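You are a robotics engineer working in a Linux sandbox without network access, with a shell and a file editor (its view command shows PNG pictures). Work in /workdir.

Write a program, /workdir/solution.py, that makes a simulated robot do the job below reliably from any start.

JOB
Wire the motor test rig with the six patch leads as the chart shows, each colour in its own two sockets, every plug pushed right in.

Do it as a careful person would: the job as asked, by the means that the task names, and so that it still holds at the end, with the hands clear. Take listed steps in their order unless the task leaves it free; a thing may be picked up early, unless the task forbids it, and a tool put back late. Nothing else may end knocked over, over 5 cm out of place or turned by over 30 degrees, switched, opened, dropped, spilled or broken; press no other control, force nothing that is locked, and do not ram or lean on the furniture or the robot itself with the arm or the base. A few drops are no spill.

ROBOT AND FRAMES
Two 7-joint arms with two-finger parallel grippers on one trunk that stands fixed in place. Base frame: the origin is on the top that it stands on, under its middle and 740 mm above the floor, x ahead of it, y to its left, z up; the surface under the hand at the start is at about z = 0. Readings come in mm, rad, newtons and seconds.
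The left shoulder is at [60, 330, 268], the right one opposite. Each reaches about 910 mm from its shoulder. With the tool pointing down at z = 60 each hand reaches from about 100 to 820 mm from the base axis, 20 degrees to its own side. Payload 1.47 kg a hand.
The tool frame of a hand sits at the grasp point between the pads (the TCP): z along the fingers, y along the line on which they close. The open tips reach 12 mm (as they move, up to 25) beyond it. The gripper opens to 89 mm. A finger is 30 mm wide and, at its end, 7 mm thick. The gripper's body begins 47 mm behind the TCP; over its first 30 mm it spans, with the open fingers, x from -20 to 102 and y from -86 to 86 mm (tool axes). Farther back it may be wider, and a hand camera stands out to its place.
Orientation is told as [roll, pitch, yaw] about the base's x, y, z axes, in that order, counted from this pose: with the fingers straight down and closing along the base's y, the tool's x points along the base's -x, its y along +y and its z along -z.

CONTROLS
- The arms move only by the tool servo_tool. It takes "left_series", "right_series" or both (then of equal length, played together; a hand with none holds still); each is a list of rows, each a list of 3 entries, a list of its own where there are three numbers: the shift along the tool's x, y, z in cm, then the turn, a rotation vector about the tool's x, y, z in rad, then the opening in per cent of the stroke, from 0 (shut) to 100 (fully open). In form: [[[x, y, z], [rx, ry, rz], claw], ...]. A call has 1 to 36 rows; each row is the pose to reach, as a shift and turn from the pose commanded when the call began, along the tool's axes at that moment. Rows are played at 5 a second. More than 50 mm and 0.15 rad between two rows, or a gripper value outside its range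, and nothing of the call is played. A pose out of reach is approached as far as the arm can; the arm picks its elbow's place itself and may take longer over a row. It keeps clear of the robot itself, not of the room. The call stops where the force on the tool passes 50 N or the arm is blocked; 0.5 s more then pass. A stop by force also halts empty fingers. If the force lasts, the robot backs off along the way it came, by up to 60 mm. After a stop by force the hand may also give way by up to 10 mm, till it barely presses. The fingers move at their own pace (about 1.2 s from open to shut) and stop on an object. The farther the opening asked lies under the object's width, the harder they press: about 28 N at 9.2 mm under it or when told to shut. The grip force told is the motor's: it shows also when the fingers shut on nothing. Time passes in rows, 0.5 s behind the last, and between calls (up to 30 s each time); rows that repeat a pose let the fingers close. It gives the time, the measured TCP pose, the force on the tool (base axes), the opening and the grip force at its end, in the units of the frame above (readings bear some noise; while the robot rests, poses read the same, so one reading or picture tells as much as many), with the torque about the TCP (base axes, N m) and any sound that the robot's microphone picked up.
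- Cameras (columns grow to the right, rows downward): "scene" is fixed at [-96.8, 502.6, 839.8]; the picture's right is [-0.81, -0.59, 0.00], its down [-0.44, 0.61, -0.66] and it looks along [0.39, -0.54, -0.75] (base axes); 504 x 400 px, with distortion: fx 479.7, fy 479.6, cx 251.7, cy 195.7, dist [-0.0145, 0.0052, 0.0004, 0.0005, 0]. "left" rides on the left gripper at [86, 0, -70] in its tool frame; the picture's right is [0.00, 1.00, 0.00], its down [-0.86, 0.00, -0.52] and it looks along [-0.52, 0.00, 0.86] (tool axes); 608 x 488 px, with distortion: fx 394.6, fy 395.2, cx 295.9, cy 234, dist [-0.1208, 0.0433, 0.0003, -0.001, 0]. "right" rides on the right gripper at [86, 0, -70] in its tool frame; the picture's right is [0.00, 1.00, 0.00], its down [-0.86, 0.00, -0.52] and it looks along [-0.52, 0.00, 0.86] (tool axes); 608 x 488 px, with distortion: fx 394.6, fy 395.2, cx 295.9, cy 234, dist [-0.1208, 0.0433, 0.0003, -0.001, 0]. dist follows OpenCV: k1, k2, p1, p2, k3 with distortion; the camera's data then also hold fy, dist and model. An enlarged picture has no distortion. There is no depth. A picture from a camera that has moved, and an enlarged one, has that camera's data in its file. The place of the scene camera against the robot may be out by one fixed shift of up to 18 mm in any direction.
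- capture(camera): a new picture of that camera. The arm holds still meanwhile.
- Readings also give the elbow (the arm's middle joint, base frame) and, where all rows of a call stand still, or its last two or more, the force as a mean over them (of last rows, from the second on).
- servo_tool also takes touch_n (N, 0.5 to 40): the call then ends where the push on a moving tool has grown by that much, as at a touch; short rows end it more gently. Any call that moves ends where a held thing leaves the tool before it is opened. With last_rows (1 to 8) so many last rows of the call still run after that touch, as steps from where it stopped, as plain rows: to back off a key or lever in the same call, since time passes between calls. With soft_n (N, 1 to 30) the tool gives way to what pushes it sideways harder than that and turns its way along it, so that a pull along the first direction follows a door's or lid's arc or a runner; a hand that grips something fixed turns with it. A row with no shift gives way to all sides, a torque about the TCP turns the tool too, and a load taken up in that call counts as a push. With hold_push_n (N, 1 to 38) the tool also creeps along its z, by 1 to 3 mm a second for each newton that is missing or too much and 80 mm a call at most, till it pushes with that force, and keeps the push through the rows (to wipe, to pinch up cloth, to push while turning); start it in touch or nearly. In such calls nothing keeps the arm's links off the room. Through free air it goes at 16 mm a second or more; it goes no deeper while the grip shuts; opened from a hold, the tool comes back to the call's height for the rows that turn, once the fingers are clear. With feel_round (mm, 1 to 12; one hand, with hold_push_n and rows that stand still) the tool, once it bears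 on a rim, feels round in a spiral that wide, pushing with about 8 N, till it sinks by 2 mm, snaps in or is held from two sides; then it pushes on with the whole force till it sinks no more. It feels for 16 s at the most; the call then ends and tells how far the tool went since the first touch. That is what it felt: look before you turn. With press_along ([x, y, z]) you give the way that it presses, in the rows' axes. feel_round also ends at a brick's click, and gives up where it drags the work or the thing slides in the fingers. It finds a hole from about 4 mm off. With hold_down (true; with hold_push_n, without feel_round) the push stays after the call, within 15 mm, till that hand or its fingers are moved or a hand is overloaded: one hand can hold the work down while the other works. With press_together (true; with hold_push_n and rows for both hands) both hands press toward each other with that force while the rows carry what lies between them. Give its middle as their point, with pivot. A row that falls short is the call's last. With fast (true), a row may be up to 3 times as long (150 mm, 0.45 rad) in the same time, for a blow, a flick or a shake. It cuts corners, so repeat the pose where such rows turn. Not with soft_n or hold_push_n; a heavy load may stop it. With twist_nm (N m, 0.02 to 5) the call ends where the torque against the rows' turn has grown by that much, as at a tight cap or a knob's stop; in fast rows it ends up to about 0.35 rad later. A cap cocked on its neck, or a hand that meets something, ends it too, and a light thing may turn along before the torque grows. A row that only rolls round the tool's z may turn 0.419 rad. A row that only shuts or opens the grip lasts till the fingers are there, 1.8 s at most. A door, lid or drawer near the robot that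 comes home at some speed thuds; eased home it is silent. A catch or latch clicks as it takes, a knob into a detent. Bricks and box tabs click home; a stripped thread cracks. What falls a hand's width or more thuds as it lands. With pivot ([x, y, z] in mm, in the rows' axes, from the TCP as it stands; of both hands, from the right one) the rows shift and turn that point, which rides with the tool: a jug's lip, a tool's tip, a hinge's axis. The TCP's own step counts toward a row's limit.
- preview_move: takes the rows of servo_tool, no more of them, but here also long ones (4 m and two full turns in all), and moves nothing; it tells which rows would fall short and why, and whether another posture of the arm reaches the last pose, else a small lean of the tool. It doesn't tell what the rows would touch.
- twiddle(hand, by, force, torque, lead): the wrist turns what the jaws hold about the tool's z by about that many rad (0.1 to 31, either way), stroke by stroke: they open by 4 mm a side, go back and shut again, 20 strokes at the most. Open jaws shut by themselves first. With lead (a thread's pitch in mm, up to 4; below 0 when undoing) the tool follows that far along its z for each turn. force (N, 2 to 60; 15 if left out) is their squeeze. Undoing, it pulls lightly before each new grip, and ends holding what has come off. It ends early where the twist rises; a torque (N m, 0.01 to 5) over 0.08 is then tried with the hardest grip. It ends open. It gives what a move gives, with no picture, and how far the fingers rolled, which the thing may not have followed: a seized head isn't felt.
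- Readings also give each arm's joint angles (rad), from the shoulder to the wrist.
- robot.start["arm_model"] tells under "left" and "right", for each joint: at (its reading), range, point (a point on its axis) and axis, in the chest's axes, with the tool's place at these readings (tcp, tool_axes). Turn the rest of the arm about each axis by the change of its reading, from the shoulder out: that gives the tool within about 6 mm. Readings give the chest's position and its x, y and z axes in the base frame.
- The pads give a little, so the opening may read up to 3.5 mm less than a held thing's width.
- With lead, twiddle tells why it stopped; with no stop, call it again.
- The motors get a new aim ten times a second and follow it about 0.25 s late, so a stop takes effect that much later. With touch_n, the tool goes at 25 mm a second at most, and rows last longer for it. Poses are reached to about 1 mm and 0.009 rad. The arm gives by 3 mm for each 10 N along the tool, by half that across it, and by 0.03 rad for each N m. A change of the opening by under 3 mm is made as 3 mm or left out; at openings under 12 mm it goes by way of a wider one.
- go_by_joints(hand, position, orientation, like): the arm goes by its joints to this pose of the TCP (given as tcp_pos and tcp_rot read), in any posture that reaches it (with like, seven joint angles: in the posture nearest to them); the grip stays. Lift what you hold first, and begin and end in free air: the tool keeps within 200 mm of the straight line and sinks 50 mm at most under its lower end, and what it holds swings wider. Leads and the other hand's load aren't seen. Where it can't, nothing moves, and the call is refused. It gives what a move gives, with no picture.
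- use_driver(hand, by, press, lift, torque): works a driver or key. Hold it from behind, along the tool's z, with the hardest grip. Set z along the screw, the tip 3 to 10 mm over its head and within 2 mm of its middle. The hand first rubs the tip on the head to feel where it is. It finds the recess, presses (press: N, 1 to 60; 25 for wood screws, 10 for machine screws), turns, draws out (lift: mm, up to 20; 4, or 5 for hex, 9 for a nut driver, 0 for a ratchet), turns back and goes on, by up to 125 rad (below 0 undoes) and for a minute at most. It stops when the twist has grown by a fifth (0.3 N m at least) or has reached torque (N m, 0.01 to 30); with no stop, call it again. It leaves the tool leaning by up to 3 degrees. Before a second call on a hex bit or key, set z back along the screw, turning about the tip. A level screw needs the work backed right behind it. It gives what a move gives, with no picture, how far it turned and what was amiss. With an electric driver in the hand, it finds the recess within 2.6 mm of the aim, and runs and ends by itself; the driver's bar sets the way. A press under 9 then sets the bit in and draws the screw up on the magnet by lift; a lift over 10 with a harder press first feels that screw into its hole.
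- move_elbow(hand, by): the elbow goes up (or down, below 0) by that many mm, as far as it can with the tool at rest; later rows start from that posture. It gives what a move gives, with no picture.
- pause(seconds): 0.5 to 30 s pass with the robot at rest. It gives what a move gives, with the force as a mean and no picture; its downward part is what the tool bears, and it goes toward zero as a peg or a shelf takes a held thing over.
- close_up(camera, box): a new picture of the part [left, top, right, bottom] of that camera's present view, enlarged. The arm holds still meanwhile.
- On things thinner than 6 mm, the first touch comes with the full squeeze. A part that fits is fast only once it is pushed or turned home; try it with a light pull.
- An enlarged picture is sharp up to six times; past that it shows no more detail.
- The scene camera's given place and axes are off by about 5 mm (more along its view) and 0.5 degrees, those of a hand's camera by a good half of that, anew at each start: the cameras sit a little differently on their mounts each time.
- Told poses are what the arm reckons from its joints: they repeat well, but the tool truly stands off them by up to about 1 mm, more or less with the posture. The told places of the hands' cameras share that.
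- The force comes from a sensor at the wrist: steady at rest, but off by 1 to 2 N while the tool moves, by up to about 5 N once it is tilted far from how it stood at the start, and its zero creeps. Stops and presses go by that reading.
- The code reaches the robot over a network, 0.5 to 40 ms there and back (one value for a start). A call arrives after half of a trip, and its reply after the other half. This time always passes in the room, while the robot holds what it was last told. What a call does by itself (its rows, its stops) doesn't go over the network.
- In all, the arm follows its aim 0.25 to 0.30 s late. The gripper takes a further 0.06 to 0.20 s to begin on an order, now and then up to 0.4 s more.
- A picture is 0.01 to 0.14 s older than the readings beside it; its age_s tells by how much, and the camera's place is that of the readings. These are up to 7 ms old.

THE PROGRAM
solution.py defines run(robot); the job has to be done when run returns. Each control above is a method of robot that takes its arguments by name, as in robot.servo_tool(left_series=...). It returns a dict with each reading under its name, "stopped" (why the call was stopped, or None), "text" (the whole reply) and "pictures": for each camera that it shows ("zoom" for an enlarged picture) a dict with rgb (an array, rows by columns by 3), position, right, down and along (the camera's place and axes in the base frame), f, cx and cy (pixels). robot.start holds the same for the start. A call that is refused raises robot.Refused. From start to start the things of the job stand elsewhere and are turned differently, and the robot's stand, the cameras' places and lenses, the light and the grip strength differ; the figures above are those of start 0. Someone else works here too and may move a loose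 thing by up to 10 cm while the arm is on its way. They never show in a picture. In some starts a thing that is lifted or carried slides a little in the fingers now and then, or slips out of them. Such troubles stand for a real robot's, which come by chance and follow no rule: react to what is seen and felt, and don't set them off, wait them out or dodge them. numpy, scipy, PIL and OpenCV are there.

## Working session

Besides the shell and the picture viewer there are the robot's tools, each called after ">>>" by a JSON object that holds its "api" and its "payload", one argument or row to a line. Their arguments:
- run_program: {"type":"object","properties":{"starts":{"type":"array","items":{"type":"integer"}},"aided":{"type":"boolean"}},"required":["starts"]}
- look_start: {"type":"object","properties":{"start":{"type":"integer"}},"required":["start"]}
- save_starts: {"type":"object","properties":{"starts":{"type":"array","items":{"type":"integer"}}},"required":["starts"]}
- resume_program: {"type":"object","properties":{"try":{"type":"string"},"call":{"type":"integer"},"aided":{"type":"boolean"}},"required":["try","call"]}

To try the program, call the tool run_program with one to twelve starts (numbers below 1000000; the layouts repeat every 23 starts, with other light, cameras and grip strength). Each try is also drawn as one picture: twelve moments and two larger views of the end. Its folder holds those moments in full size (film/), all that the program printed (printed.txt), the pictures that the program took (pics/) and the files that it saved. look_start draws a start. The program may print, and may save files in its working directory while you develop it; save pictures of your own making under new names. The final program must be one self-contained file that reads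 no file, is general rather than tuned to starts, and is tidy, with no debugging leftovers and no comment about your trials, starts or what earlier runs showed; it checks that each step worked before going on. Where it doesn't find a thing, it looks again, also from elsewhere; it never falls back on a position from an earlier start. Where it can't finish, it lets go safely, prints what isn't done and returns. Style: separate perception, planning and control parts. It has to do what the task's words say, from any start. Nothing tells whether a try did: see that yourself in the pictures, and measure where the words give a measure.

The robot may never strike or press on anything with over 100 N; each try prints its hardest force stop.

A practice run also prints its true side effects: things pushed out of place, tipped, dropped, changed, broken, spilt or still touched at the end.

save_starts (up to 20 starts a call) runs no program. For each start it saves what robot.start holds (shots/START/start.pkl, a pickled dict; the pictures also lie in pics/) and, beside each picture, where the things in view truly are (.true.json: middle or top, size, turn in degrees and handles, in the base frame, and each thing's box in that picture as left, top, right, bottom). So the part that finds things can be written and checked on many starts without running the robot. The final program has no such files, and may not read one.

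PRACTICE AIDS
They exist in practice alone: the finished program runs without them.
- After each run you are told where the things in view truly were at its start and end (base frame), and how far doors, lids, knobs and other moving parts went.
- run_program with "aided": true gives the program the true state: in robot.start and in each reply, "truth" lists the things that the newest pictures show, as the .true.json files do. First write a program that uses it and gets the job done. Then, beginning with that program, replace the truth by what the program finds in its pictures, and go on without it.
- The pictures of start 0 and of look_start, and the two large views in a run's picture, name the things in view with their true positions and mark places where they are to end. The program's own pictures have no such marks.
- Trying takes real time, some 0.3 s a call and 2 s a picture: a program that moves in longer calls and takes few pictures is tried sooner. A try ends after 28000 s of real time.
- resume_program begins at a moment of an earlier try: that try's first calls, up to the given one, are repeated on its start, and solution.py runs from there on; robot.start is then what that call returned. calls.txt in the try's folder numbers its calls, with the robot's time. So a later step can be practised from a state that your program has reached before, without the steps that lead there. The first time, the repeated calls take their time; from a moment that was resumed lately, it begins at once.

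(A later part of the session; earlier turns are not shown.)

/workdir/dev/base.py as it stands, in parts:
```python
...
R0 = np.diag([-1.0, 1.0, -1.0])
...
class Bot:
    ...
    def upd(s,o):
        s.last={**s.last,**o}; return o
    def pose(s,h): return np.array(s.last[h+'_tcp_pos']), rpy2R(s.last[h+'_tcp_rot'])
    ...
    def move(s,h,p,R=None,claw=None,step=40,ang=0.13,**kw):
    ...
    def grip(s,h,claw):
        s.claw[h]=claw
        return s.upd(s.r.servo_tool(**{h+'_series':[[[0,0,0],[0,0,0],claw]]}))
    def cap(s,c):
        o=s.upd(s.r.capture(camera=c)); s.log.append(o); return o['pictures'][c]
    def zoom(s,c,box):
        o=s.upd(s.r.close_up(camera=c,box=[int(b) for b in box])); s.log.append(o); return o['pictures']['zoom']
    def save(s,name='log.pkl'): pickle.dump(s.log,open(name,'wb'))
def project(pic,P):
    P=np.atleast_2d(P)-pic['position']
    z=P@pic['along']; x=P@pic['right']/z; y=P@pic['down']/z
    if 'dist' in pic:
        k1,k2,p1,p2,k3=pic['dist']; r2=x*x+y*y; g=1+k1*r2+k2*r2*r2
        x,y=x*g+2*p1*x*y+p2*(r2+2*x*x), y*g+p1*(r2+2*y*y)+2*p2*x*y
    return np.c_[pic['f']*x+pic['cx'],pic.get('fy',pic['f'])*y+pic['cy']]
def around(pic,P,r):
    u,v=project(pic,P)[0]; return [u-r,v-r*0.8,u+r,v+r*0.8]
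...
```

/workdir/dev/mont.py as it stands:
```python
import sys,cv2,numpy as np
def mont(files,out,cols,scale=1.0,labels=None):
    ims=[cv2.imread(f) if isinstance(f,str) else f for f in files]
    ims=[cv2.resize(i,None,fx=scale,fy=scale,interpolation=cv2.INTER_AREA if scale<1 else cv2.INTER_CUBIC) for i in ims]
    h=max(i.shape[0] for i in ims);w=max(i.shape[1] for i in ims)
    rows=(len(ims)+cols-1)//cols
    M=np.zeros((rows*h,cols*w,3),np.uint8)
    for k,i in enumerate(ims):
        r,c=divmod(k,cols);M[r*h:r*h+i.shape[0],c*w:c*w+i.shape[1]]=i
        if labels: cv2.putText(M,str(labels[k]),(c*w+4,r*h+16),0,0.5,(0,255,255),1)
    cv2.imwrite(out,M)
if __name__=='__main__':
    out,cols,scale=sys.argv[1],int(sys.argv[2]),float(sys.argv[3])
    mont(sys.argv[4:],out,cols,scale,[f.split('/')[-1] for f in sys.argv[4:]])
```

View /workdir/view/a.png

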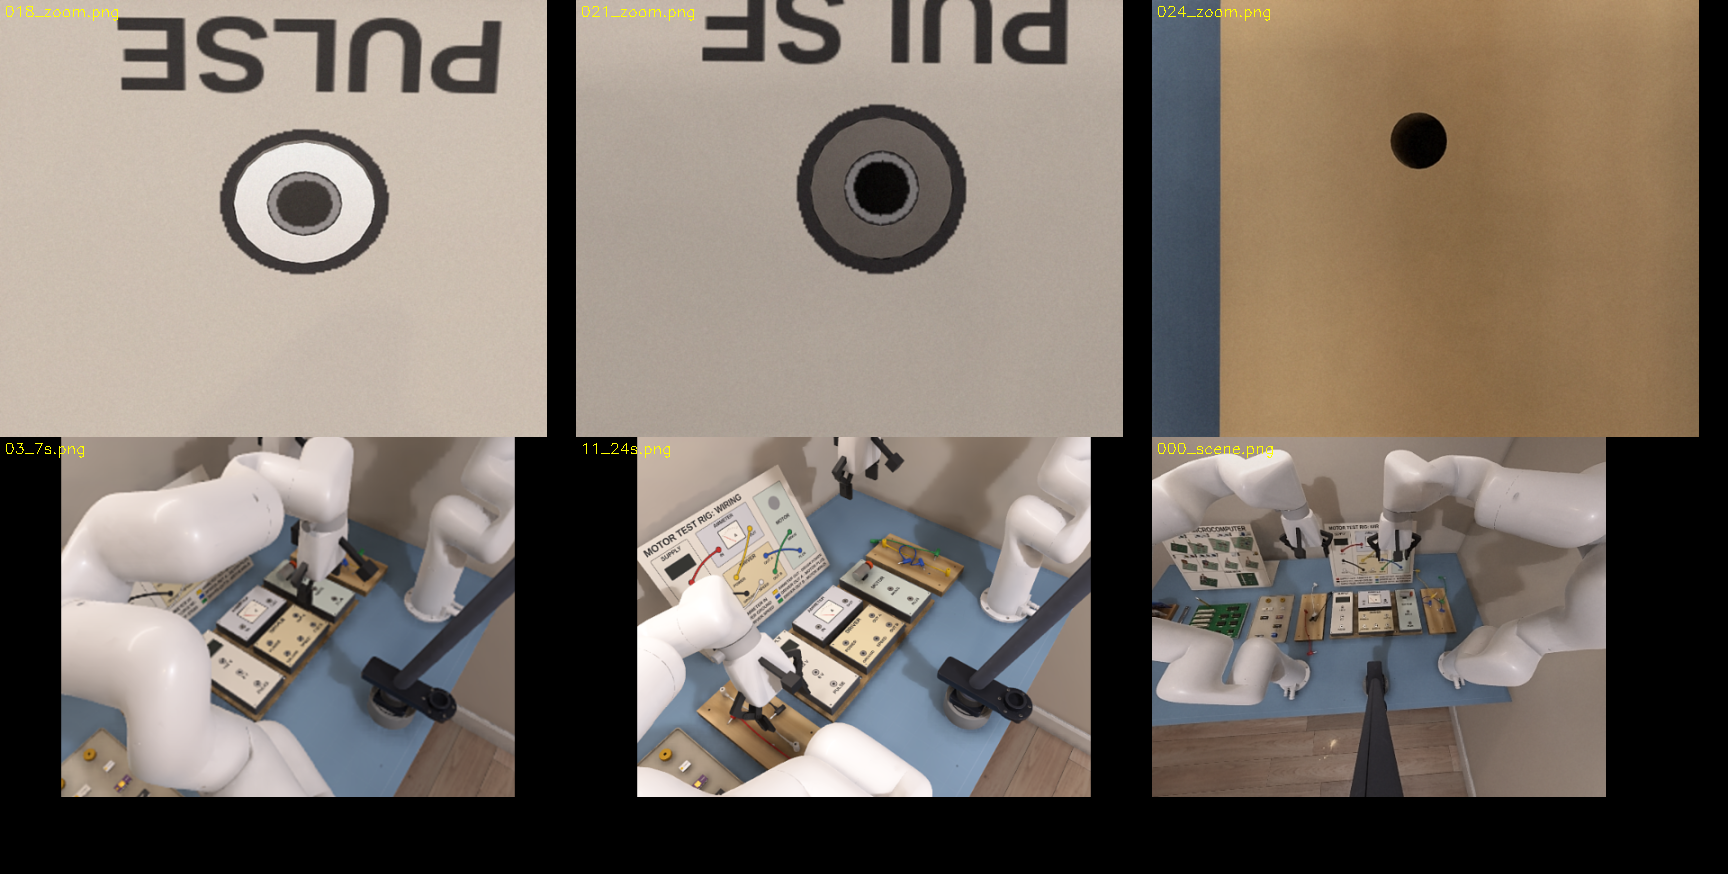

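```bash
cd /workdir; cat > dev/t.py <<'E'
exec(open('dev/base.py').read()); exec(open('dev/kin.py').read())
from scipy.optimize import least_squares
np.set_printoptions(precision=2,suppress=True,linewidth=200)
L=pickle.load(open('runs/005_start0/log.pkl','rb'))
def rect(pic,x0,x1,y0,y1,z,res):
    X,Y=np.meshgrid(np.arange(x1,x0,-res),np.arange(y1,y0,-res),indexing='ij')
    uv=project(pic,np.c_[X.ravel(),Y.ravel(),np.full(X.size,z)]).reshape(X.shape+(2,)).astype(np.float32)
    return cv2.remap(pic['rgb'],uv[...,0],uv[...,1],cv2.INTER_CUBIC)
S=np.array([(252,135),(300,135),(350,135),(248,38),(248,-13),(248,-64),(297,38),(297,-64),(377,38),(377,-64),(252,-160),(310,-160)],float)
r=np.hypot(*np.mgrid[-40:41,-40:41])*.25
T=np.ones_like(r); T[(r<7.5)]=0.15; T[r<6.2]=0.6; T[r<2.4]=0.1; T=cv2.GaussianBlur(T.astype(np.float32),(0,0),2)
obs=[]
for i,o in enumerate(L):
    if 'pose' not in o or i>4: continue
    pic=o['pictures']['left']; p,R=o['pose']
    print((R.T@(pic['position']-p)), R.T@pic['along'], R.T@pic['right'])
    for j,s in enumerate(S):
        im=rect(pic,s[0]-22,s[0]+22,s[1]-22,s[1]+22,44,.25).mean(2).astype(np.float32)
        m=cv2.matchTemplate(im,T,cv2.TM_CCOEFF_NORMED); a,c=np.unravel_index(m.argmax(),m.shape)
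        if m.max()>0.6: obs.append((i,j,project(pic,[s[0]+22-(a+40)*.25,s[1]+22-(c+40)*.25,44])[0]))
print(len(obs))
def cam(i,x):
    pic=dict(L[i]['pictures']['left']); p,R=L[i]['pose']; D=R@Rot.from_rotvec(x[3:6]/100).as_matrix()@R.T
    pic['position']=pic['position']+R@x[:3]
    for k in('right','down','along'): pic[k]=D@pic[k]
    return pic
def res(x):
    P=x[6:].reshape(-1,3); C={i:cam(i,x) for i in range(5)}
    return np.r_[np.concatenate([project(C[i],P[j])[0]-uv for i,j,uv in obs]),x[:3]/3*.2,x[3:6]/.5*.2]
x=least_squares(res,np.r_[np.zeros(6),np.c_[S,np.full(12,44)].ravel()],loss='soft_l1',f_scale=.3)
print(x.x[:6],x.x[6:].reshape(-1,3),np.sqrt((x.fun**2).mean()),np.abs(x.fun).max(),sep='\n')
st=pickle.load(open('shots/7/start.pkl','rb'))
ims=[rect(st['pictures']['scene'],-200,900,-800,700,0,2.5)]
st=pickle.load(open('shots/0/start.pkl','rb'))
ims+=[rect(st['pictures']['scene'],-200,900,-800,700,0,2.5)]
st=pickle.load(open('shots/14/start.pkl','rb'))
ims+=[rect(st['pictures']['scene'],-200,900,-1100,400,0,2.5)]
for im in ims:
    im[::40,::2]=255; im[::2,::40]=255
cv2.imwrite('view/a.png',np.hstack(ims)[...,::-1])
E
python3 dev/t.py
```

```text
[ 86.37  -0.07 -70.37] [-0.52  0.    0.86] [0. 1. 0.]
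[ 86.    -0.25 -70.3 ] [-0.52  0.    0.86] [ 0.  1. -0.]
[ 86.21  -0.06 -70.31] [-0.52  0.    0.86] [ 0.  1. -0.]
[ 85.91  -0.25 -70.25] [-0.52  0.    0.86] [-0.  1. -0.]
[ 86.61   0.17 -70.29] [-0.52 -0.    0.86] [0. 1. 0.]
51
[-2.1   1.65 -2.93 -0.08 -0.21 -0.41]
[[ 252.65  137.96   42.82]
 [ 301.98  137.6    43.03]
 [ 351.33  137.33   43.3 ]
 [ 248.58   36.75   43.25]
 [ 248.53  -14.55   43.32]
 [ 248.35  -65.9    42.76]
 [ 297.84   36.77   42.85]
 [ 297.68  -65.88   42.89]
 [ 379.01   36.67   42.58]
 [ 378.89  -66.15   42.31]
 [ 252.2  -166.75   42.54]
 [ 311.59 -166.82   42.52]]
0.1462192722042711
0.4901205722311204
```

View /workdir/view/a.png

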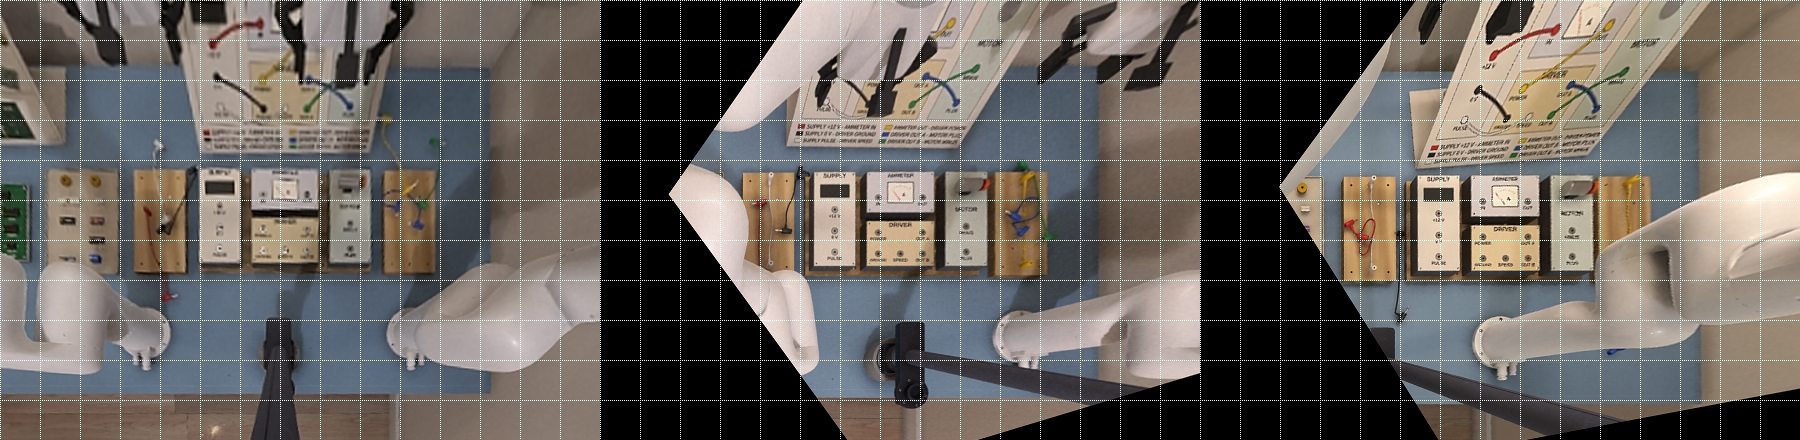

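```bash
cd /workdir; cat > dev/e4.py <<'E'
def tr(b,col):
    return [(t['centre'],t['yaw'],t['tilt']) for t in b.last['truth'] if t['name']==col+' banana plug']
def step(b,h,d,n=3,**kw):
    R=b.pose(h)[1]; v=list(R.T@np.array(d,float)/10)
    return b.upd(b.r.servo_tool(**{h+'_series':[[v,[0,0,0],b.claw[h]]]*n},**kw))
def run(robot):
    np.set_printoptions(precision=2,suppress=True,linewidth=200)
    b=Bot(robot)
    b.move('left',[430,289,120],R0,claw=30)
    b.move('left',[430,289,90],R0)
    o=b.move('left',[430,289,51],R0); print(o['left_tcp_pos'])
    o=b.grip('left',0); print(o['left_tcp_pos'],o['left_opening'],o['left_ft_force'])
    b.cap('left')
    for i in range(4):
        o=step(b,'left',[0,0,4]); print('pull',o['left_tcp_pos'],o['left_ft_force'])
    b.move('left',[420,289,120],R0)
    b.move('left',[330,200,130],R0)
    b.move('left',[252.6,137.8,110],R0)
    for dy in (0,1.5,3):
        b.move('left',[252.6,137.8+dy,100],R0)
        o=b.move('left',[252.6,137.8+dy,92],R0); p=b.cap('left'); b.zoom('left',around(p,[252.6,137.8,46],50)); print('dy',dy,tr(b,'white'))
        for i in range(26):
            o=step(b,'left',[0,0,-1]); print(o['left_tcp_pos'],o['left_ft_force'],o['left_torque'],o['stopped'] or '', [l for l in o['text'].split('\n') if 'sound' in l or 'hear' in l])
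            if o['left_ft_force'][2]>(28 if dy==0 else 12): break
        p=b.cap('left'); b.zoom('left',around(p,[252.6,137.8,46],50)); print(tr(b,'white'))
        for i in range(7 if dy==0 else 1):
            o=step(b,'left',[0,0,4 if dy==0 else 25]); print('pull',o['left_tcp_pos'],o['left_ft_force'])
    b.save()
E
cat dev/base.py dev/kin.py dev/e4.py > solution.py
```

```text
(no output)
```

>>> {"api": "run_program", "payload": {
  "starts": [0],
  "aided": true
}}

```text
start 0: the program ran to its end; ended at 109 s after 104 calls; force stops 0; side effects: white patch b is still touched; picture: runs/006_start0/film.png
truly, at the start (base frame, mm): red patch lead middle [272.0, 312.0, 24.0]; red banana plug middle [373.0, 315.0, 26.0], turned -178.0 degrees; black patch lead middle [406.0, 225.0, 17.0]; black banana plug middle [314.0, 255.0, 26.0], turned -5.0 degrees; black banana plug middle [472.0, 203.0, 6.0], turned -103.0 degrees; white patch lead middle [330.0, 285.0, 24.0]; white banana plug middle [230.0, 289.0, 24.0], turned 0.0 degrees; white banana plug middle [430.0, 289.0, 24.0], turned 180.0 degrees; yellow patch lead middle [330.0, -323.0, 24.0]; yellow banana plug middle [230.0, -319.0, 24.0], turned 0.0 degrees; yellow banana plug middle [430.0, -319.0, 24.0], turned 180.0 degrees; blue patch lead middle [356.0, -329.0, 26.0]; blue banana plug middle [304.0, -309.0, 26.0], turned 50.0 degrees; blue banana plug middle [351.0, -294.0, 26.0], turned -32.0 degrees; green patch lead middle [391.0, -347.0, 29.0]; green banana plug middle [293.0, -369.0, 27.0], turned 13.0 degrees
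truly, at the end (base frame, mm): red patch lead middle [272.0, 312.0, 24.0]; red banana plug middle [373.0, 315.0, 26.0], turned -178.0 degrees; black patch lead middle [406.0, 225.0, 17.0]; black banana plug middle [314.0, 255.0, 26.0], turned -5.0 degrees; white patch lead middle [208.0, 198.0, 57.0]; white banana plug middle [224.0, 286.0, 25.0], turned -110.0 degrees; white banana plug middle [251.0, 141.0, 80.0], turned 180.0 degrees; yellow patch lead middle [330.0, -323.0, 24.0]; yellow banana plug middle [230.0, -319.0, 24.0], turned 0.0 degrees; yellow banana plug middle [430.0, -319.0, 24.0], turned 180.0 degrees; blue patch lead middle [356.0, -329.0, 26.0]; blue banana plug middle [304.0, -309.0, 26.0], turned 50.0 degrees; blue banana plug middle [351.0, -294.0, 26.0], turned -32.0 degrees; green patch lead middle [391.0, -347.0, 29.0]; green banana plug middle [293.0, -369.0, 27.0], turned 13.0 degrees; green banana plug middle [471.0, -338.0, 8.0], turned 133.0 degrees
.1, 0.0, -0.3] [0.01, 0.0, 0.0]  []
[252.4, 139.9, 84.8] [0.0, 0.0, -0.1] [0.0, -0.02, 0.01]  []
[252.4, 139.9, 83.7] [0.0, 0.0, -0.2] [-0.01, 0.0, 0.0]  []
[252.5, 139.9, 83.8] [-0.1, 0.1, -0.1] [-0.01, -0.02, 0.0]  []
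[252.6, 139.6, 82.7] [0.0, 0.0, 0.0] [0.0, -0.01, 0.0]  []
[252.7, 139.8, 81.6] [0.0, 0.0, -0.2] [0.0, -0.02, 0.0]  []
[252.7, 139.9, 80.3] [0.0, 0.0, -0.1] [0.01, 0.0, 0.0]  []
[252.5, 139.8, 79.4] [-0.1, -0.2, -0.2] [0.03, -0.01, 0.0]  []
[253.0, 139.5, 78.7] [1.1, -0.1, 0.8] [0.0, -0.06, 0.0]  []
[253.3, 139.4, 78.3] [1.3, -0.2, 2.0] [-0.01, -0.08, 0.0]  []
[254.0, 139.4, 76.9] [1.3, 0.3, 3.7] [-0.01, -0.02, 0.0]  []
[253.9, 139.3, 76.9] [3.5, 1.2, 5.2] [0.05, -0.15, 0.0]  []
[253.9, 139.2, 76.9] [2.4, 2.4, 8.2] [0.05, -0.11, -0.01]  []
[253.9, 139.1, 76.8] [1.5, 3.1, 11.0] [0.1, -0.08, -0.01]  []
[253.9, 139.1, 76.8] [1.4, 3.1, 11.1] [0.1, -0.09, -0.01]  []
[253.9, 139.1, 76.6] [0.6, 4.1, 14.2] [0.14, -0.03, -0.01]  []
[([224.0, 286.0, 25.0], -109.0, 5), ([253.0, 139.0, 59.0], 180.0, 16)]
pull [252.7, 139.9, 96.1] [-0.1, 0.1, -0.3]
dy 3 [([224.0, 286.0, 25.0], -108.0, 5), ([251.0, 141.0, 74.0], 180.0, 16)]
[251.9, 140.9, 90.7] [-0.1, 0.2, -0.1] [-0.03, -0.02, 0.01]  []
[251.9, 141.1, 89.6] [-0.1, 0.1, -0.1] [-0.02, -0.02, 0.01]  []
[251.9, 140.8, 88.5] [-0.1, 0.2, -0.1] [-0.03, -0.02, 0.01]  []
[252.0, 140.8, 87.5] [-0.1, 0.1, -0.1] [-0.01, -0.02, 0.01]  []
[251.8, 140.9, 86.2] [-0.1, -0.1, 0.0] [0.01, -0.03, 0.01]  []
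[251.9, 140.9, 86.3] [0.1, 0.0, 0.0] [0.0, 0.0, 0.01]  []
[252.0, 140.8, 85.1] [0.1, 0.1, -0.1] [-0.01, 0.01, 0.0]  []
[252.0, 140.9, 84.4] [0.0, -0.1, -0.1] [0.01, 0.0, 0.01]  []
[251.9, 141.1, 83.1] [0.1, 0.1, 0.0] [-0.01, 0.01, 0.01]  []
[252.0, 141.1, 82.1] [-0.1, 0.0, 0.0] [-0.01, -0.01, 0.01]  []
[251.8, 141.1, 81.1] [0.1, -0.1, 0.0] [0.01, 0.0, 0.01]  []
[251.6, 141.2, 80.1] [0.1, 0.1, -0.1] [-0.01, 0.02, 0.01]  []
[252.0, 140.9, 79.7] [0.8, -0.8, 1.7] [-0.02, -0.03, 0.01]  []
[252.7, 140.3, 78.8] [1.6, -2.3, 2.0] [-0.11, -0.05, 0.02]  []
[252.8, 140.2, 78.7] [0.6, -1.4, 4.9] [-0.09, -0.01, 0.01]  []
[253.6, 139.8, 77.0] [1.7, -2.9, 1.6] [0.24, 0.14, 0.01]  []
[253.7, 139.8, 77.0] [1.1, -2.5, 6.9] [-0.14, -0.07, 0.02]  []
[253.7, 139.6, 77.0] [2.5, -0.4, 6.9] [-0.03, -0.1, 0.0]  []
[253.7, 139.5, 76.9] [1.7, 0.8, 9.7] [0.01, -0.05, 0.0]  []
[253.8, 139.6, 76.7] [-1.1, -0.1, 12.8] [-0.02, 0.05, 0.0]  []
[([224.0, 286.0, 25.0], -110.0, 5), ([253.0, 139.0, 59.0], 180.0, 16)]
pull [251.8, 140.8, 96.9] [0.2, 0.1, -0.2]
```

```bash
cd /workdir; R=runs/006_start0; head -62 $R/printed.txt | cut -c1-90; python3 dev/mont.py view/a.png 3 0.8 $(ls $R/pics/*_left.png | sed -n '2,3p') $(ls $R/pics/*_zoom.png | head -4)
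```

```text
[430.0, 289.2, 51.4]
[430.6, 288.9, 50.9] 11.5 [-0.2, -0.1, 0.2]
pull [430.4, 288.9, 55.0] [-0.1, 0.0, -0.2]
pull [430.4, 288.9, 58.6] [0.1, 0.0, -0.1]
pull [430.6, 288.8, 62.5] [0.0, -0.1, -0.2]
pull [430.4, 288.9, 66.7] [-0.3, -0.2, -0.2]
dy 0 [([224.0, 286.0, 25.0], -107.0, 6), ([251.0, 137.0, 66.0], 180.0, 0)]
[251.5, 138.0, 90.9] [0.1, -0.3, 0.1] [0.05, 0.01, 0.01]  []
[251.8, 137.8, 89.9] [-0.1, -0.2, 0.0] [0.03, -0.01, 0.01]  []
[251.6, 137.8, 89.0] [-0.1, -0.2, 0.0] [0.04, -0.02, 0.0]  []
[251.8, 137.6, 88.6] [0.2, 0.0, 1.9] [0.01, -0.02, 0.0]  []
[251.8, 137.6, 88.6] [-0.4, 0.3, 3.4] [0.04, -0.01, 0.01]  []
[251.8, 137.6, 88.6] [-1.3, 1.3, 6.3] [0.07, 0.03, 0.01]  []
[251.9, 137.5, 88.6] [-2.3, 2.2, 9.2] [0.12, 0.06, 0.01]  []
[251.9, 137.4, 88.6] [-3.1, 3.2, 12.2] [0.17, 0.1, 0.01]  []
[252.3, 137.5, 88.4] [-3.4, 4.0, 14.5] [0.19, 0.11, 0.03]  []
[253.1, 137.1, 88.4] [-2.9, 5.1, 16.4] [0.26, 0.09, 0.03]  []
[254.0, 137.3, 87.7] [-2.0, 4.8, 17.4] [0.22, 0.06, 0.03]  []
[254.0, 137.4, 87.7] [-1.4, 4.4, 17.9] [0.22, 0.05, 0.02]  []
[254.5, 137.1, 87.4] [-0.1, 6.7, 20.2] [0.33, -0.02, 0.02]  []
[254.9, 137.1, 87.2] [-0.1, 7.6, 22.1] [0.37, -0.01, 0.02]  []
[256.0, 137.0, 85.8] [1.5, 7.7, 22.1] [0.36, -0.04, 0.02]  []
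[255.9, 137.0, 85.8] [1.8, 7.5, 22.5] [0.35, -0.06, 0.01]  []
[256.0, 137.0, 85.8] [1.0, 8.4, 25.3] [0.37, -0.03, 0.01]  []
[257.0, 137.1, 83.7] [2.6, 8.9, 23.6] [0.36, -0.11, 0.0]  []
[256.9, 137.2, 83.7] [3.5, 8.7, 24.2] [0.37, -0.16, -0.01]  []
[257.1, 136.9, 83.7] [2.2, 11.3, 27.8] [0.48, -0.06, -0.01]  []
[256.0, 136.8, 80.6] [2.9, 7.3, 21.8] [0.22, -0.1, 0.0]  []
[256.1, 136.6, 80.5] [1.3, 8.9, 25.3] [0.32, -0.03, 0.0]  []
[256.3, 136.7, 80.3] [1.5, 8.3, 27.2] [0.3, -0.02, 0.01]  []
[256.7, 136.6, 79.9] [1.7, 8.6, 28.3] [0.3, -0.06, 0.01]  []
[([224.0, 286.0, 25.0], -109.0, 5), ([256.0, 136.0, 62.0], 180.0, 16)]
pull [256.6, 136.7, 79.9] [3.9, 5.5, 18.6]
pull [254.8, 136.9, 79.7] [3.1, 0.9, 8.0]
pull [252.4, 138.4, 80.3] [0.0, 0.1, -0.3]
pull [252.3, 138.2, 84.6] [-0.1, 0.0, -0.3]
pull [252.1, 138.2, 88.6] [0.0, 0.1, -0.4]
pull [252.6, 138.0, 92.5] [-0.1, 0.0, -0.4]
pull [252.6, 138.0, 96.5] [-0.1, 0.1, -0.4]
dy 1.5 [([224.0, 286.0, 25.0], -107.0, 5), ([252.0, 140.0, 75.0], 180.0, 16)]
[252.7, 139.7, 91.3] [0.0, -0.1, -0.2] [0.01, -0.02, 0.0]  []
[252.7, 139.8, 90.3] [0.0, 0.0, -0.1] [0.01, -0.01, 0.0]  []
[252.7, 139.8, 89.2] [-0.1, 0.0, -0.1] [0.0, -0.02, -0.01]  []
[252.8, 139.9, 87.8] [0.1, 0.1, -0.2] [-0.01, 0.01, 0.0]  []
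[252.5, 140.0, 87.2] [0.0, -0.1, -0.2] [0.01, -0.01, -0.01]  []
[252.7, 140.0, 86.0] [0.1, 0.0, -0.3] [0.01, 0.0, 0.0]  []
[252.4, 139.9, 84.8] [0.0, 0.0, -0.1] [0.0, -0.02, 0.01]  []
[252.4, 139.9, 83.7] [0.0, 0.0, -0.2] [-0.01, 0.0, 0.0]  []
[252.5, 139.9, 83.8] [-0.1, 0.1, -0.1] [-0.01, -0.02, 0.0]  []
[252.6, 139.6, 82.7] [0.0, 0.0, 0.0] [0.0, -0.01, 0.0]  []
[252.7, 139.8, 81.6] [0.0, 0.0, -0.2] [0.0, -0.02, 0.0]  []
[252.7, 139.9, 80.3] [0.0, 0.0, -0.1] [0.01, 0.0, 0.0]  []
[252.5, 139.8, 79.4] [-0.1, -0.2, -0.2] [0.03, -0.01, 0.0]  []
[253.0, 139.5, 78.7] [1.1, -0.1, 0.8] [0.0, -0.06, 0.0]  []
[253.3, 139.4, 78.3] [1.3, -0.2, 2.0] [-0.01, -0.08, 0.0]  []
[254.0, 139.4, 76.9] [1.3, 0.3, 3.7] [-0.01, -0.02, 0.0]  []
[253.9, 139.3, 76.9] [3.5, 1.2, 5.2] [0.05, -0.15, 0.0]  []
[253.9, 139.2, 76.9] [2.4, 2.4, 8.2] [0.05, -0.11, -0.01]  []
[253.9, 139.1, 76.8] [1.5, 3.1, 11.0] [0.1, -0.08, -0.01]  []
[253.9, 139.1, 76.8] [1.4, 3.1, 11.1] [0.1, -0.09, -0.01]  []
[253.9, 139.1, 76.6] [0.6, 4.1, 14.2] [0.14, -0.03, -0.01]  []
[([224.0, 286.0, 25.0], -109.0, 5), ([253.0, 139.0, 59.0], 180.0, 16)]
```

View /workdir/view/a.png

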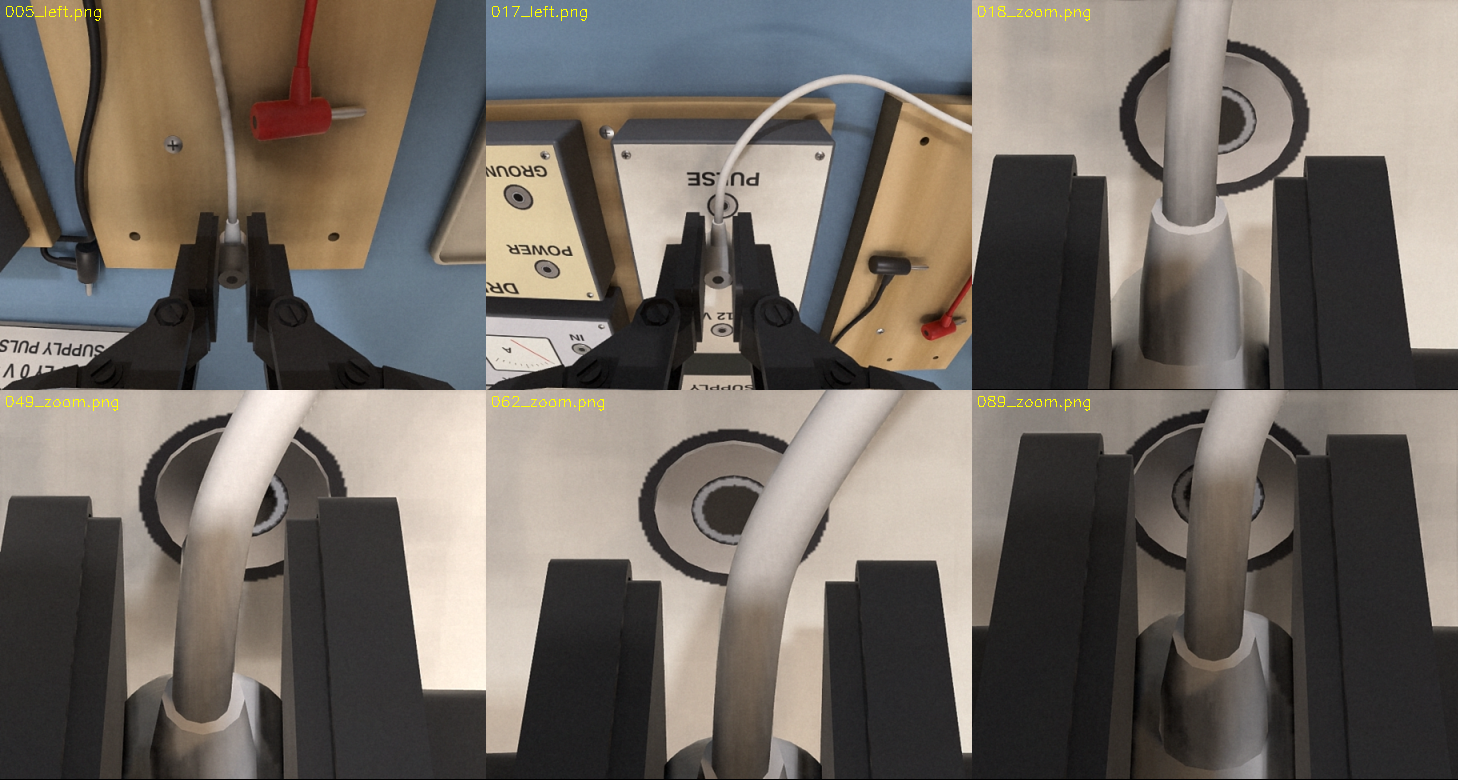

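```bash
cd /workdir; cat > dev/e5.py <<'E'
def tr(b,col):
    return [(t['centre'],t['yaw'],t['tilt']) for t in b.last['truth'] if t['name']==col+' banana plug']
def step(b,h,d,n=3,**kw):
    R=b.pose(h)[1]; v=list(R.T@np.array(d,float)/10)
    return b.upd(b.r.servo_tool(**{h+'_series':[[v,[0,0,0],b.claw[h]]]*n},**kw))
def snd(o): return [l for l in o['text'].split('\n') if l.split(':')[0] not in ('clock','chest position','chest axes') and not l.startswith(('left','right'))]
def run(robot):
    np.set_printoptions(precision=2,suppress=True,linewidth=200)
    b=Bot(robot)
    b.move('left',[430,289,120],R0,claw=30)
    b.move('left',[430,289,90],R0)
    o=b.move('left',[430,289,49],R0)
    o=b.grip('left',0)
    b.move('left',[430,289,70],R0)
    b.move('left',[420,289,120],R0)
    b.move('left',[330,200,130],R0)
    b.move('left',[252.6,137.8,110],R0)
    b.move('left',[253.5,139.3,100],R0)
    o=b.move('left',[253.5,139.3,90],R0); p=b.cap('left'); b.zoom('left',around(p,[252.6,137.8,46],50)); print(tr(b,'white'))
    for i in range(26):
        o=step(b,'left',[0,0,-1]); print(o['left_tcp_pos'],o['left_ft_force'],snd(o))
        if o['left_ft_force'][2]>4: break
    o=step(b,'left',[0,0,0],hold_push_n=20,feel_round=3); print('feel',o['left_tcp_pos'],o['left_ft_force'],snd(o))
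    p=b.cap('left'); print(tr(b,'white'))
    o=b.grip('left',25); print(o['left_tcp_pos'],o['left_ft_force'])
    p=b.cap('left'); print(tr(b,'white'))
    o=b.grip('left',0); print(o['left_tcp_pos'],o['left_ft_force'])
    for i in range(11):
        o=step(b,'left',[0,0,2]); print('pull',o['left_tcp_pos'],o['left_ft_force'],snd(o))
    for i in range(26):
        o=step(b,'left',[0,0,-1.2]); print(o['left_tcp_pos'],o['left_ft_force'],snd(o))
        if o['left_ft_force'][2]>22: break
    p=b.cap('left'); print(tr(b,'white'))
    b.save()
E
cat dev/base.py dev/kin.py dev/e5.py > solution.py
```

```text
(no output)
```

>>> {"api": "run_program", "payload": {
  "starts": [0],
  "aided": true
}}

```text
start 0: the program ran to its end; ended at 76 s after 61 calls; force stops 0; side effects: white patch b is still touched; picture: runs/007_start0/film.png
truly, at the start (base frame, mm): red patch lead middle [272.0, 312.0, 24.0]; red banana plug middle [373.0, 315.0, 26.0], turned -178.0 degrees; black patch lead middle [406.0, 225.0, 17.0]; black banana plug middle [314.0, 255.0, 26.0], turned -5.0 degrees; black banana plug middle [472.0, 203.0, 6.0], turned -103.0 degrees; white patch lead middle [330.0, 285.0, 24.0]; white banana plug middle [230.0, 289.0, 24.0], turned 0.0 degrees; white banana plug middle [430.0, 289.0, 24.0], turned 180.0 degrees; yellow patch lead middle [330.0, -323.0, 24.0]; yellow banana plug middle [230.0, -319.0, 24.0], turned 0.0 degrees; yellow banana plug middle [430.0, -319.0, 24.0], turned 180.0 degrees; blue patch lead middle [356.0, -329.0, 26.0]; blue banana plug middle [304.0, -309.0, 26.0], turned 50.0 degrees; blue banana plug middle [351.0, -294.0, 26.0], turned -32.0 degrees; green patch lead middle [391.0, -347.0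, 29.0]; green banana plug middle [293.0, -369.0, 27.0], turned 13.0 degrees
truly, at the end (base frame, mm): red patch lead middle [272.0, 312.0, 24.0]; red banana plug middle [373.0, 315.0, 26.0], turned -178.0 degrees; black patch lead middle [406.0, 225.0, 17.0]; black banana plug middle [314.0, 255.0, 26.0], turned -5.0 degrees; white patch lead middle [203.0, 196.0, 36.0]; white banana plug middle [249.0, 139.0, 51.0], turned 180.0 degrees; yellow patch lead middle [330.0, -323.0, 24.0]; yellow banana plug middle [230.0, -319.0, 24.0], turned 0.0 degrees; yellow banana plug middle [430.0, -319.0, 24.0], turned 180.0 degrees; blue patch lead middle [356.0, -329.0, 26.0]; blue banana plug middle [304.0, -309.0, 26.0], turned 50.0 degrees; blue banana plug middle [351.0, -294.0, 26.0], turned -32.0 degrees; green patch lead middle [391.0, -347.0, 29.0]; green banana plug middle [293.0, -369.0, 27.0], turned 13.0 degrees; green banana plug middle [471.0, -338.0, 8.0], turned 133.0 degrees; wiring chart middle [623.0, 30.0, 133.0], turned -91.0 degrees
[([224.0, 286.0, 25.0], -108.0, 6), ([253.0, 139.0, 66.0], -180.0, 0)]
[253.9, 138.7, 89.0] [0.0, 0.0, 0.1] []
[253.6, 138.9, 88.0] [0.0, -0.1, 0.1] []
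[253.6, 138.9, 86.8] [-0.1, -0.3, 0.0] []
[253.8, 138.9, 86.3] [0.3, -0.2, 1.2] []
[253.8, 138.8, 86.2] [-0.5, 0.3, 3.3] []
[253.9, 138.7, 86.2] [-1.4, 1.2, 6.0] []
feel [249.3, 140.0, 76.7] [0.8, -0.3, 0.5] ['the left tool went since the first touch: [-4.7, 1.2, -9.4]', 'stopped in row 3 (left hand): it sank and bears again, or is held from two sides; the commanded pose is now the measured one']
[([224.0, 285.0, 24.0], -112.0, 0), ([249.0, 139.0, 54.0], -179.0, 5)]
[249.4, 140.0, 76.6] [0.1, -0.1, 0.0]
[([224.0, 285.0, 24.0], -113.0, 0), ([249.0, 139.0, 54.0], 180.0, 3)]
[249.4, 139.9, 76.6] [0.1, -0.2, -0.2]
pull [249.3, 140.1, 77.8] [0.8, -0.3, -2.9] []
pull [249.3, 139.9, 81.4] [-0.1, 0.4, 0.9] []
pull [249.2, 140.0, 82.5] [0.1, -0.1, -0.4] []
pull [249.3, 140.2, 84.6] [0.2, 0.0, -0.3] []
pull [249.6, 140.1, 86.5] [0.0, 0.0, -0.4] []
pull [249.4, 140.2, 89.1] [0.0, -0.1, -0.3] []
pull [249.4, 140.0, 91.0] [0.0, 0.0, -0.3] []
pull [249.7, 140.3, 92.7] [-0.1, 0.2, -0.3] []
pull [249.3, 140.3, 94.9] [0.1, 0.0, -0.4] []
pull [249.6, 140.3, 96.8] [0.0, 0.0, -0.3] []
pull [249.1, 140.5, 99.0] [0.3, 0.3, -0.3] []
[248.9, 140.7, 97.7] [0.0, -0.1, -0.3] []
[248.9, 140.6, 97.0] [0.0, 0.1, -0.3] []
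[249.0, 140.8, 95.6] [0.0, -0.1, -0.2] []
[249.0, 140.5, 94.5] [0.0, 0.1, -0.1] []
[249.2, 140.5, 92.5] [-0.1, 0.0, -0.2] []
[249.1, 140.4, 91.4] [-0.1, 0.1, -0.2] []
[249.0, 140.4, 90.3] [-0.2, 0.1, -0.2] []
[248.9, 140.3, 89.2] [0.0, 0.1, -0.1] []
[249.2, 140.2, 88.2] [-0.1, 0.1, -0.1] []
[249.1, 140.0, 86.9] [0.0, 0.2, -0.2] []
[248.9, 140.3, 86.0] [0.0, -0.1, -0.1] []
[249.0, 140.1, 84.8] [0.1, 0.1, -0.1] []
[249.1, 140.1, 83.7] [0.1, 0.0, -0.1] []
[249.1, 139.9, 82.6] [0.2, -0.2, -0.2] []
[249.5, 140.0, 81.6] [-0.4, 0.5, 1.9] []
[249.5, 140.2, 80.6] [-0.8, 1.2, 3.8] []
[249.5, 140.1, 80.1] [-1.2, 1.6, 4.9] []
[249.5, 139.9, 78.0] [-0.9, 0.7, 3.0] []
[249.3, 139.9, 76.7] [-0.9, 0.1, 3.1] []
[249.3, 139.9, 76.0] [-1.6, 0.8, 4.6] []
[249.4, 139.9, 76.0] [-2.2, 1.6, 6.6] []
[249.4, 139.9, 76.0] [-3.1, 2.5, 9.8] []
[249.4, 139.8, 75.6] [-4.6, 4.0, 14.5] []
[249.2, 139.7, 75.3] [-5.0, 4.3, 15.4] []
[249.2, 139.6, 74.7] [-5.9, 5.5, 18.2] []
[249.2, 139.5, 74.2] [-6.7, 6.3, 20.2] []
[([224.0, 285.0, 24.0], -114.0, 0), ([249.0, 139.0, 51.0], 180.0, 3)]
```

```bash
cd /workdir; head -30 runs/007_start0/printed.txt | cut -c1-400
```

```text
[([224.0, 286.0, 25.0], -108.0, 6), ([253.0, 139.0, 66.0], -180.0, 0)]
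[253.9, 138.7, 89.0] [0.0, 0.0, 0.1] []
[253.6, 138.9, 88.0] [0.0, -0.1, 0.1] []
[253.6, 138.9, 86.8] [-0.1, -0.3, 0.0] []
[253.8, 138.9, 86.3] [0.3, -0.2, 1.2] []
[253.8, 138.8, 86.2] [-0.5, 0.3, 3.3] []
[253.9, 138.7, 86.2] [-1.4, 1.2, 6.0] []
feel [249.3, 140.0, 76.7] [0.8, -0.3, 0.5] ['the left tool went since the first touch: [-4.7, 1.2, -9.4]', 'stopped in row 3 (left hand): it sank and bears again, or is held from two sides; the commanded pose is now the measured one']
[([224.0, 285.0, 24.0], -112.0, 0), ([249.0, 139.0, 54.0], -179.0, 5)]
[249.4, 140.0, 76.6] [0.1, -0.1, 0.0]
[([224.0, 285.0, 24.0], -113.0, 0), ([249.0, 139.0, 54.0], 180.0, 3)]
[249.4, 139.9, 76.6] [0.1, -0.2, -0.2]
pull [249.3, 140.1, 77.8] [0.8, -0.3, -2.9] []
pull [249.3, 139.9, 81.4] [-0.1, 0.4, 0.9] []
pull [249.2, 140.0, 82.5] [0.1, -0.1, -0.4] []
pull [249.3, 140.2, 84.6] [0.2, 0.0, -0.3] []
pull [249.6, 140.1, 86.5] [0.0, 0.0, -0.4] []
pull [249.4, 140.2, 89.1] [0.0, -0.1, -0.3] []
pull [249.4, 140.0, 91.0] [0.0, 0.0, -0.3] []
pull [249.7, 140.3, 92.7] [-0.1, 0.2, -0.3] []
pull [249.3, 140.3, 94.9] [0.1, 0.0, -0.4] []
pull [249.6, 140.3, 96.8] [0.0, 0.0, -0.3] []
pull [249.1, 140.5, 99.0] [0.3, 0.3, -0.3] []
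[248.9, 140.7, 97.7] [0.0, -0.1, -0.3] []
[248.9, 140.6, 97.0] [0.0, 0.1, -0.3] []
[249.0, 140.8, 95.6] [0.0, -0.1, -0.2] []
[249.0, 140.5, 94.5] [0.0, 0.1, -0.1] []
[249.2, 140.5, 92.5] [-0.1, 0.0, -0.2] []
[249.1, 140.4, 91.4] [-0.1, 0.1, -0.2] []
[249.0, 140.4, 90.3] [-0.2, 0.1, -0.2] []
```

```bash
cd /workdir; R=runs/007_start0; python3 - <<'E'
import cv2,glob,sys
sys.path.insert(0,'dev')
from mont import mont
f=sorted(glob.glob('runs/007_start0/pics/*_left.png'))[1:]
ims=[cv2.resize(cv2.imread(x)[200:380,190:400],None,fx=2.5,fy=2.5,interpolation=cv2.INTER_CUBIC) for x in f]
mont([ims[0],ims[2],cv2.imread(glob.glob('runs/007_start0/pics/*_zoom.png')[0])],'view/a.png',3)
exec(open('dev/base.py').read())
L=pickle.load(open('runs/007_start0/log.pkl','rb'))
z=L[1]['pictures']['zoom']; print(project(z,[[252.65,137.96,42.8],[249.3,139,42.5]]),z['position'],z['along'])
E
```

```text
[[309.04411932 216.61091192]
 [326.48233896 168.73577289]] [166.6 139.4 159.9] [ 5.212e-01 -3.000e-04 -8.535e-01]
```

View /workdir/view/a.png

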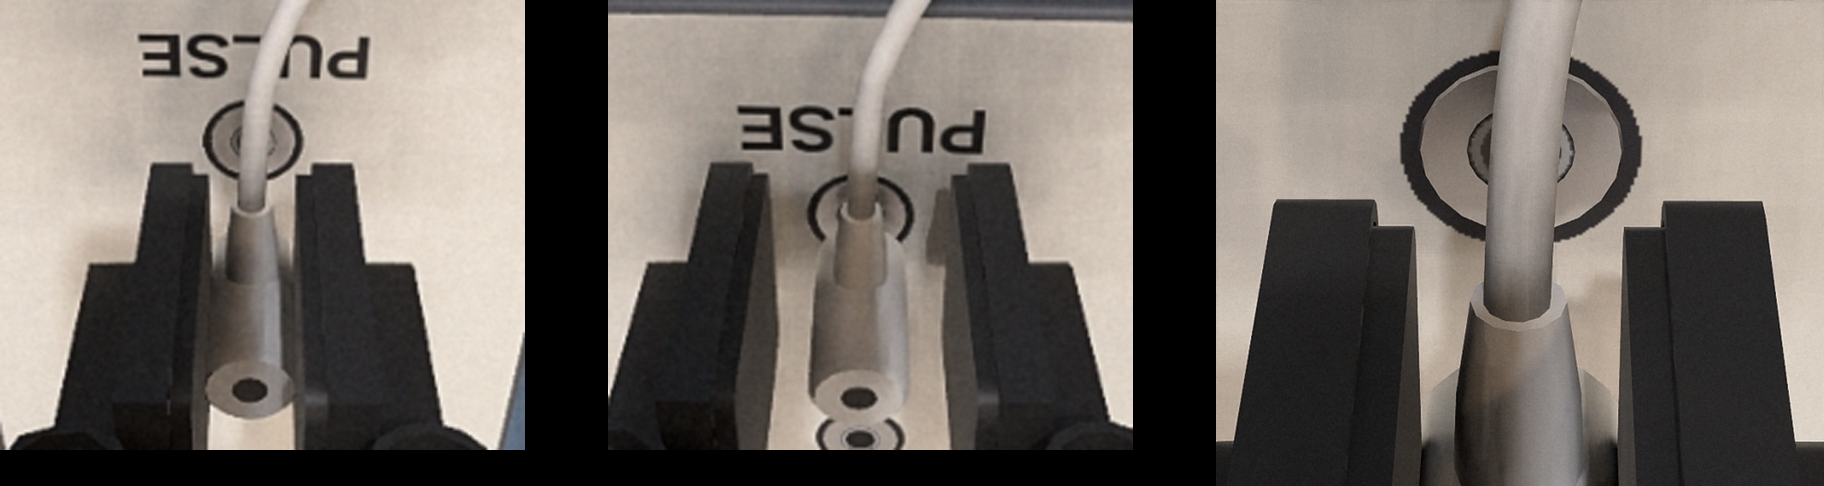

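```bash
cd /workdir; cat >> dev/base.py <<'E'
def tr(b,col):
    return [(t['centre'],t['yaw'],t['tilt']) for t in b.last.get('truth',[]) if t['name']==col+' banana plug']
def step(b,h,d,n=3,**kw):
    R=b.pose(h)[1]; v=list(R.T@np.array(d,float)/10)
    return b.upd(b.r.servo_tool(**{h+'_series':[[v,[0,0,0],b.claw[h]]]*n},**kw))
def snd(o): return [l for l in o['text'].split('\n') if l.split(':')[0] not in ('clock','chest position','chest axes') and not l.startswith(('left','right'))]
np.set_printoptions(precision=2,suppress=True,linewidth=200)
E
cat > dev/e6.py <<'E'
def run(robot):
    b=Bot(robot)
    b.claw['left']=0
    step(b,'left',[0,0,5])
    b.grip('left',25)
    b.move('left',[249.5,139.5,110],R0)
    b.grip('left',0)
    b.move('left',[249.5,139.5,100],R0)
    p=b.cap('left'); print(tr(b,'white'))
    for i in range(26):
        o=step(b,'left',[0,0,-1.2]); print(o['left_tcp_pos'],o['left_ft_force'],snd(o))
        if o['left_ft_force'][2]>34: break
    b.move('left',[249.5,139.5,110],R0)
    p=b.cap('left'); print(tr(b,'white'))
    b.zoom('left',around(p,[250,138,50],50))
    b.move('left',[275,139.5,110],R0)
    b.move('left',[275,139.5,72],R0)
    for i in range(8):
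        o=step(b,'left',[0,0,-1.2]); print(o['left_tcp_pos'],o['left_ft_force'],snd(o))
        if o['left_ft_force'][2]>8: break
    b.move('left',[275,139.5,130],R0)
    b.save()
E
cat dev/base.py dev/kin.py dev/e6.py > solution.py
```

```text
(no output)
```

>>> {"api": "resume_program", "payload": {
  "try": "007_start0",
  "call": 60,
  "aided": true
}}

```text
start 0: the program ran to its end; ended at 112 s after 35 calls; force stops 0; side effects: none; picture: runs/008_start0/film.png
truly, at the start (base frame, mm): red patch lead middle [272.0, 312.0, 24.0]; red banana plug middle [373.0, 315.0, 26.0], turned -178.0 degrees; black patch lead middle [406.0, 225.0, 17.0]; black banana plug middle [314.0, 255.0, 26.0], turned -5.0 degrees; black banana plug middle [472.0, 203.0, 6.0], turned -103.0 degrees; white patch lead middle [330.0, 285.0, 24.0]; white banana plug middle [230.0, 289.0, 24.0], turned 0.0 degrees; white banana plug middle [430.0, 289.0, 24.0], turned 180.0 degrees; yellow patch lead middle [330.0, -323.0, 24.0]; yellow banana plug middle [230.0, -319.0, 24.0], turned 0.0 degrees; yellow banana plug middle [430.0, -319.0, 24.0], turned 180.0 degrees; blue patch lead middle [356.0, -329.0, 26.0]; blue banana plug middle [304.0, -309.0, 26.0], turned 50.0 degrees; blue banana plug middle [351.0, -294.0, 26.0], turned -32.0 degrees; green patch lead middle [391.0, -347.0, 29.0]; green banana plug middle [293.0, -369.0, 27.0], turned 13.0 degrees
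truly, at the end (base frame, mm): red patch lead middle [272.0, 312.0, 24.0]; red banana plug middle [373.0, 315.0, 26.0], turned -178.0 degrees; black patch lead middle [406.0, 225.0, 17.0]; black banana plug middle [314.0, 255.0, 26.0], turned -5.0 degrees; white patch lead middle [201.0, 197.0, 34.0]; white banana plug middle [224.0, 285.0, 24.0], turned -115.0 degrees; white banana plug middle [248.0, 139.0, 51.0], turned 177.0 degrees; yellow patch lead middle [330.0, -323.0, 24.0]; yellow banana plug middle [230.0, -319.0, 24.0], turned 0.0 degrees; yellow banana plug middle [430.0, -319.0, 24.0], turned 180.0 degrees; blue patch lead middle [356.0, -329.0, 26.0]; blue banana plug middle [304.0, -309.0, 26.0], turned 50.0 degrees; blue banana plug middle [351.0, -294.0, 26.0], turned -32.0 degrees; green patch lead middle [391.0, -347.0, 29.0]; green banana plug middle [293.0, -369.0, 27.0], turned 13.0 degrees; green banana plug middle [471.0, -338.0, 8.0], turned 133.0 degrees
[([224.0, 285.0, 24.0], -114.0, 1), ([248.0, 139.0, 51.0], 179.0, 1)]
[249.1, 139.8, 98.9] [-0.1, 0.1, 0.2] []
[249.3, 139.6, 96.9] [-0.1, 0.1, 0.1] []
[249.2, 139.6, 96.0] [-0.1, 0.0, 0.1] []
[249.4, 139.4, 95.6] [0.0, -0.2, 1.9] []
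[249.6, 139.1, 95.6] [-0.7, 0.6, 5.6] []
[249.8, 139.0, 95.5] [-0.6, 0.5, 7.5] []
[250.1, 138.9, 95.4] [-1.2, 1.0, 9.8] []
[250.2, 138.7, 95.1] [-2.3, 1.6, 12.4] []
[250.3, 138.6, 95.0] [-3.3, 2.7, 15.6] []
[250.5, 138.6, 94.9] [-4.3, 3.8, 18.7] []
[250.6, 138.7, 94.7] [-4.2, 3.0, 20.2] []
[250.6, 138.5, 94.5] [-5.4, 3.8, 23.5] []
[250.7, 138.5, 94.4] [-6.1, 4.6, 26.0] []
[250.7, 138.4, 94.4] [-7.0, 5.4, 28.8] []
[250.9, 138.2, 94.3] [-7.9, 6.5, 31.7] []
[250.9, 138.0, 94.2] [-9.9, 8.5, 37.4] []
[([224.0, 285.0, 24.0], -114.0, 2), ([248.0, 139.0, 50.0], 178.0, 0)]
[274.1, 139.3, 70.6] [0.1, 0.1, 0.1] []
[274.0, 139.3, 69.7] [0.1, 0.1, 0.2] []
[274.3, 139.4, 67.7] [0.1, 0.0, 0.1] []
[274.2, 139.3, 66.7] [0.0, 0.1, 0.0] []
[274.5, 139.1, 66.2] [0.3, 0.0, 1.8] []
[274.5, 139.1, 66.2] [-1.3, 1.7, 6.8] []
[274.5, 139.1, 66.2] [-2.3, 2.9, 9.9] []
```

```bash
ls /workdir/runs
```

```text
003_start0
004_start0
005_start0
006_start0
007_start0
008_start0
```

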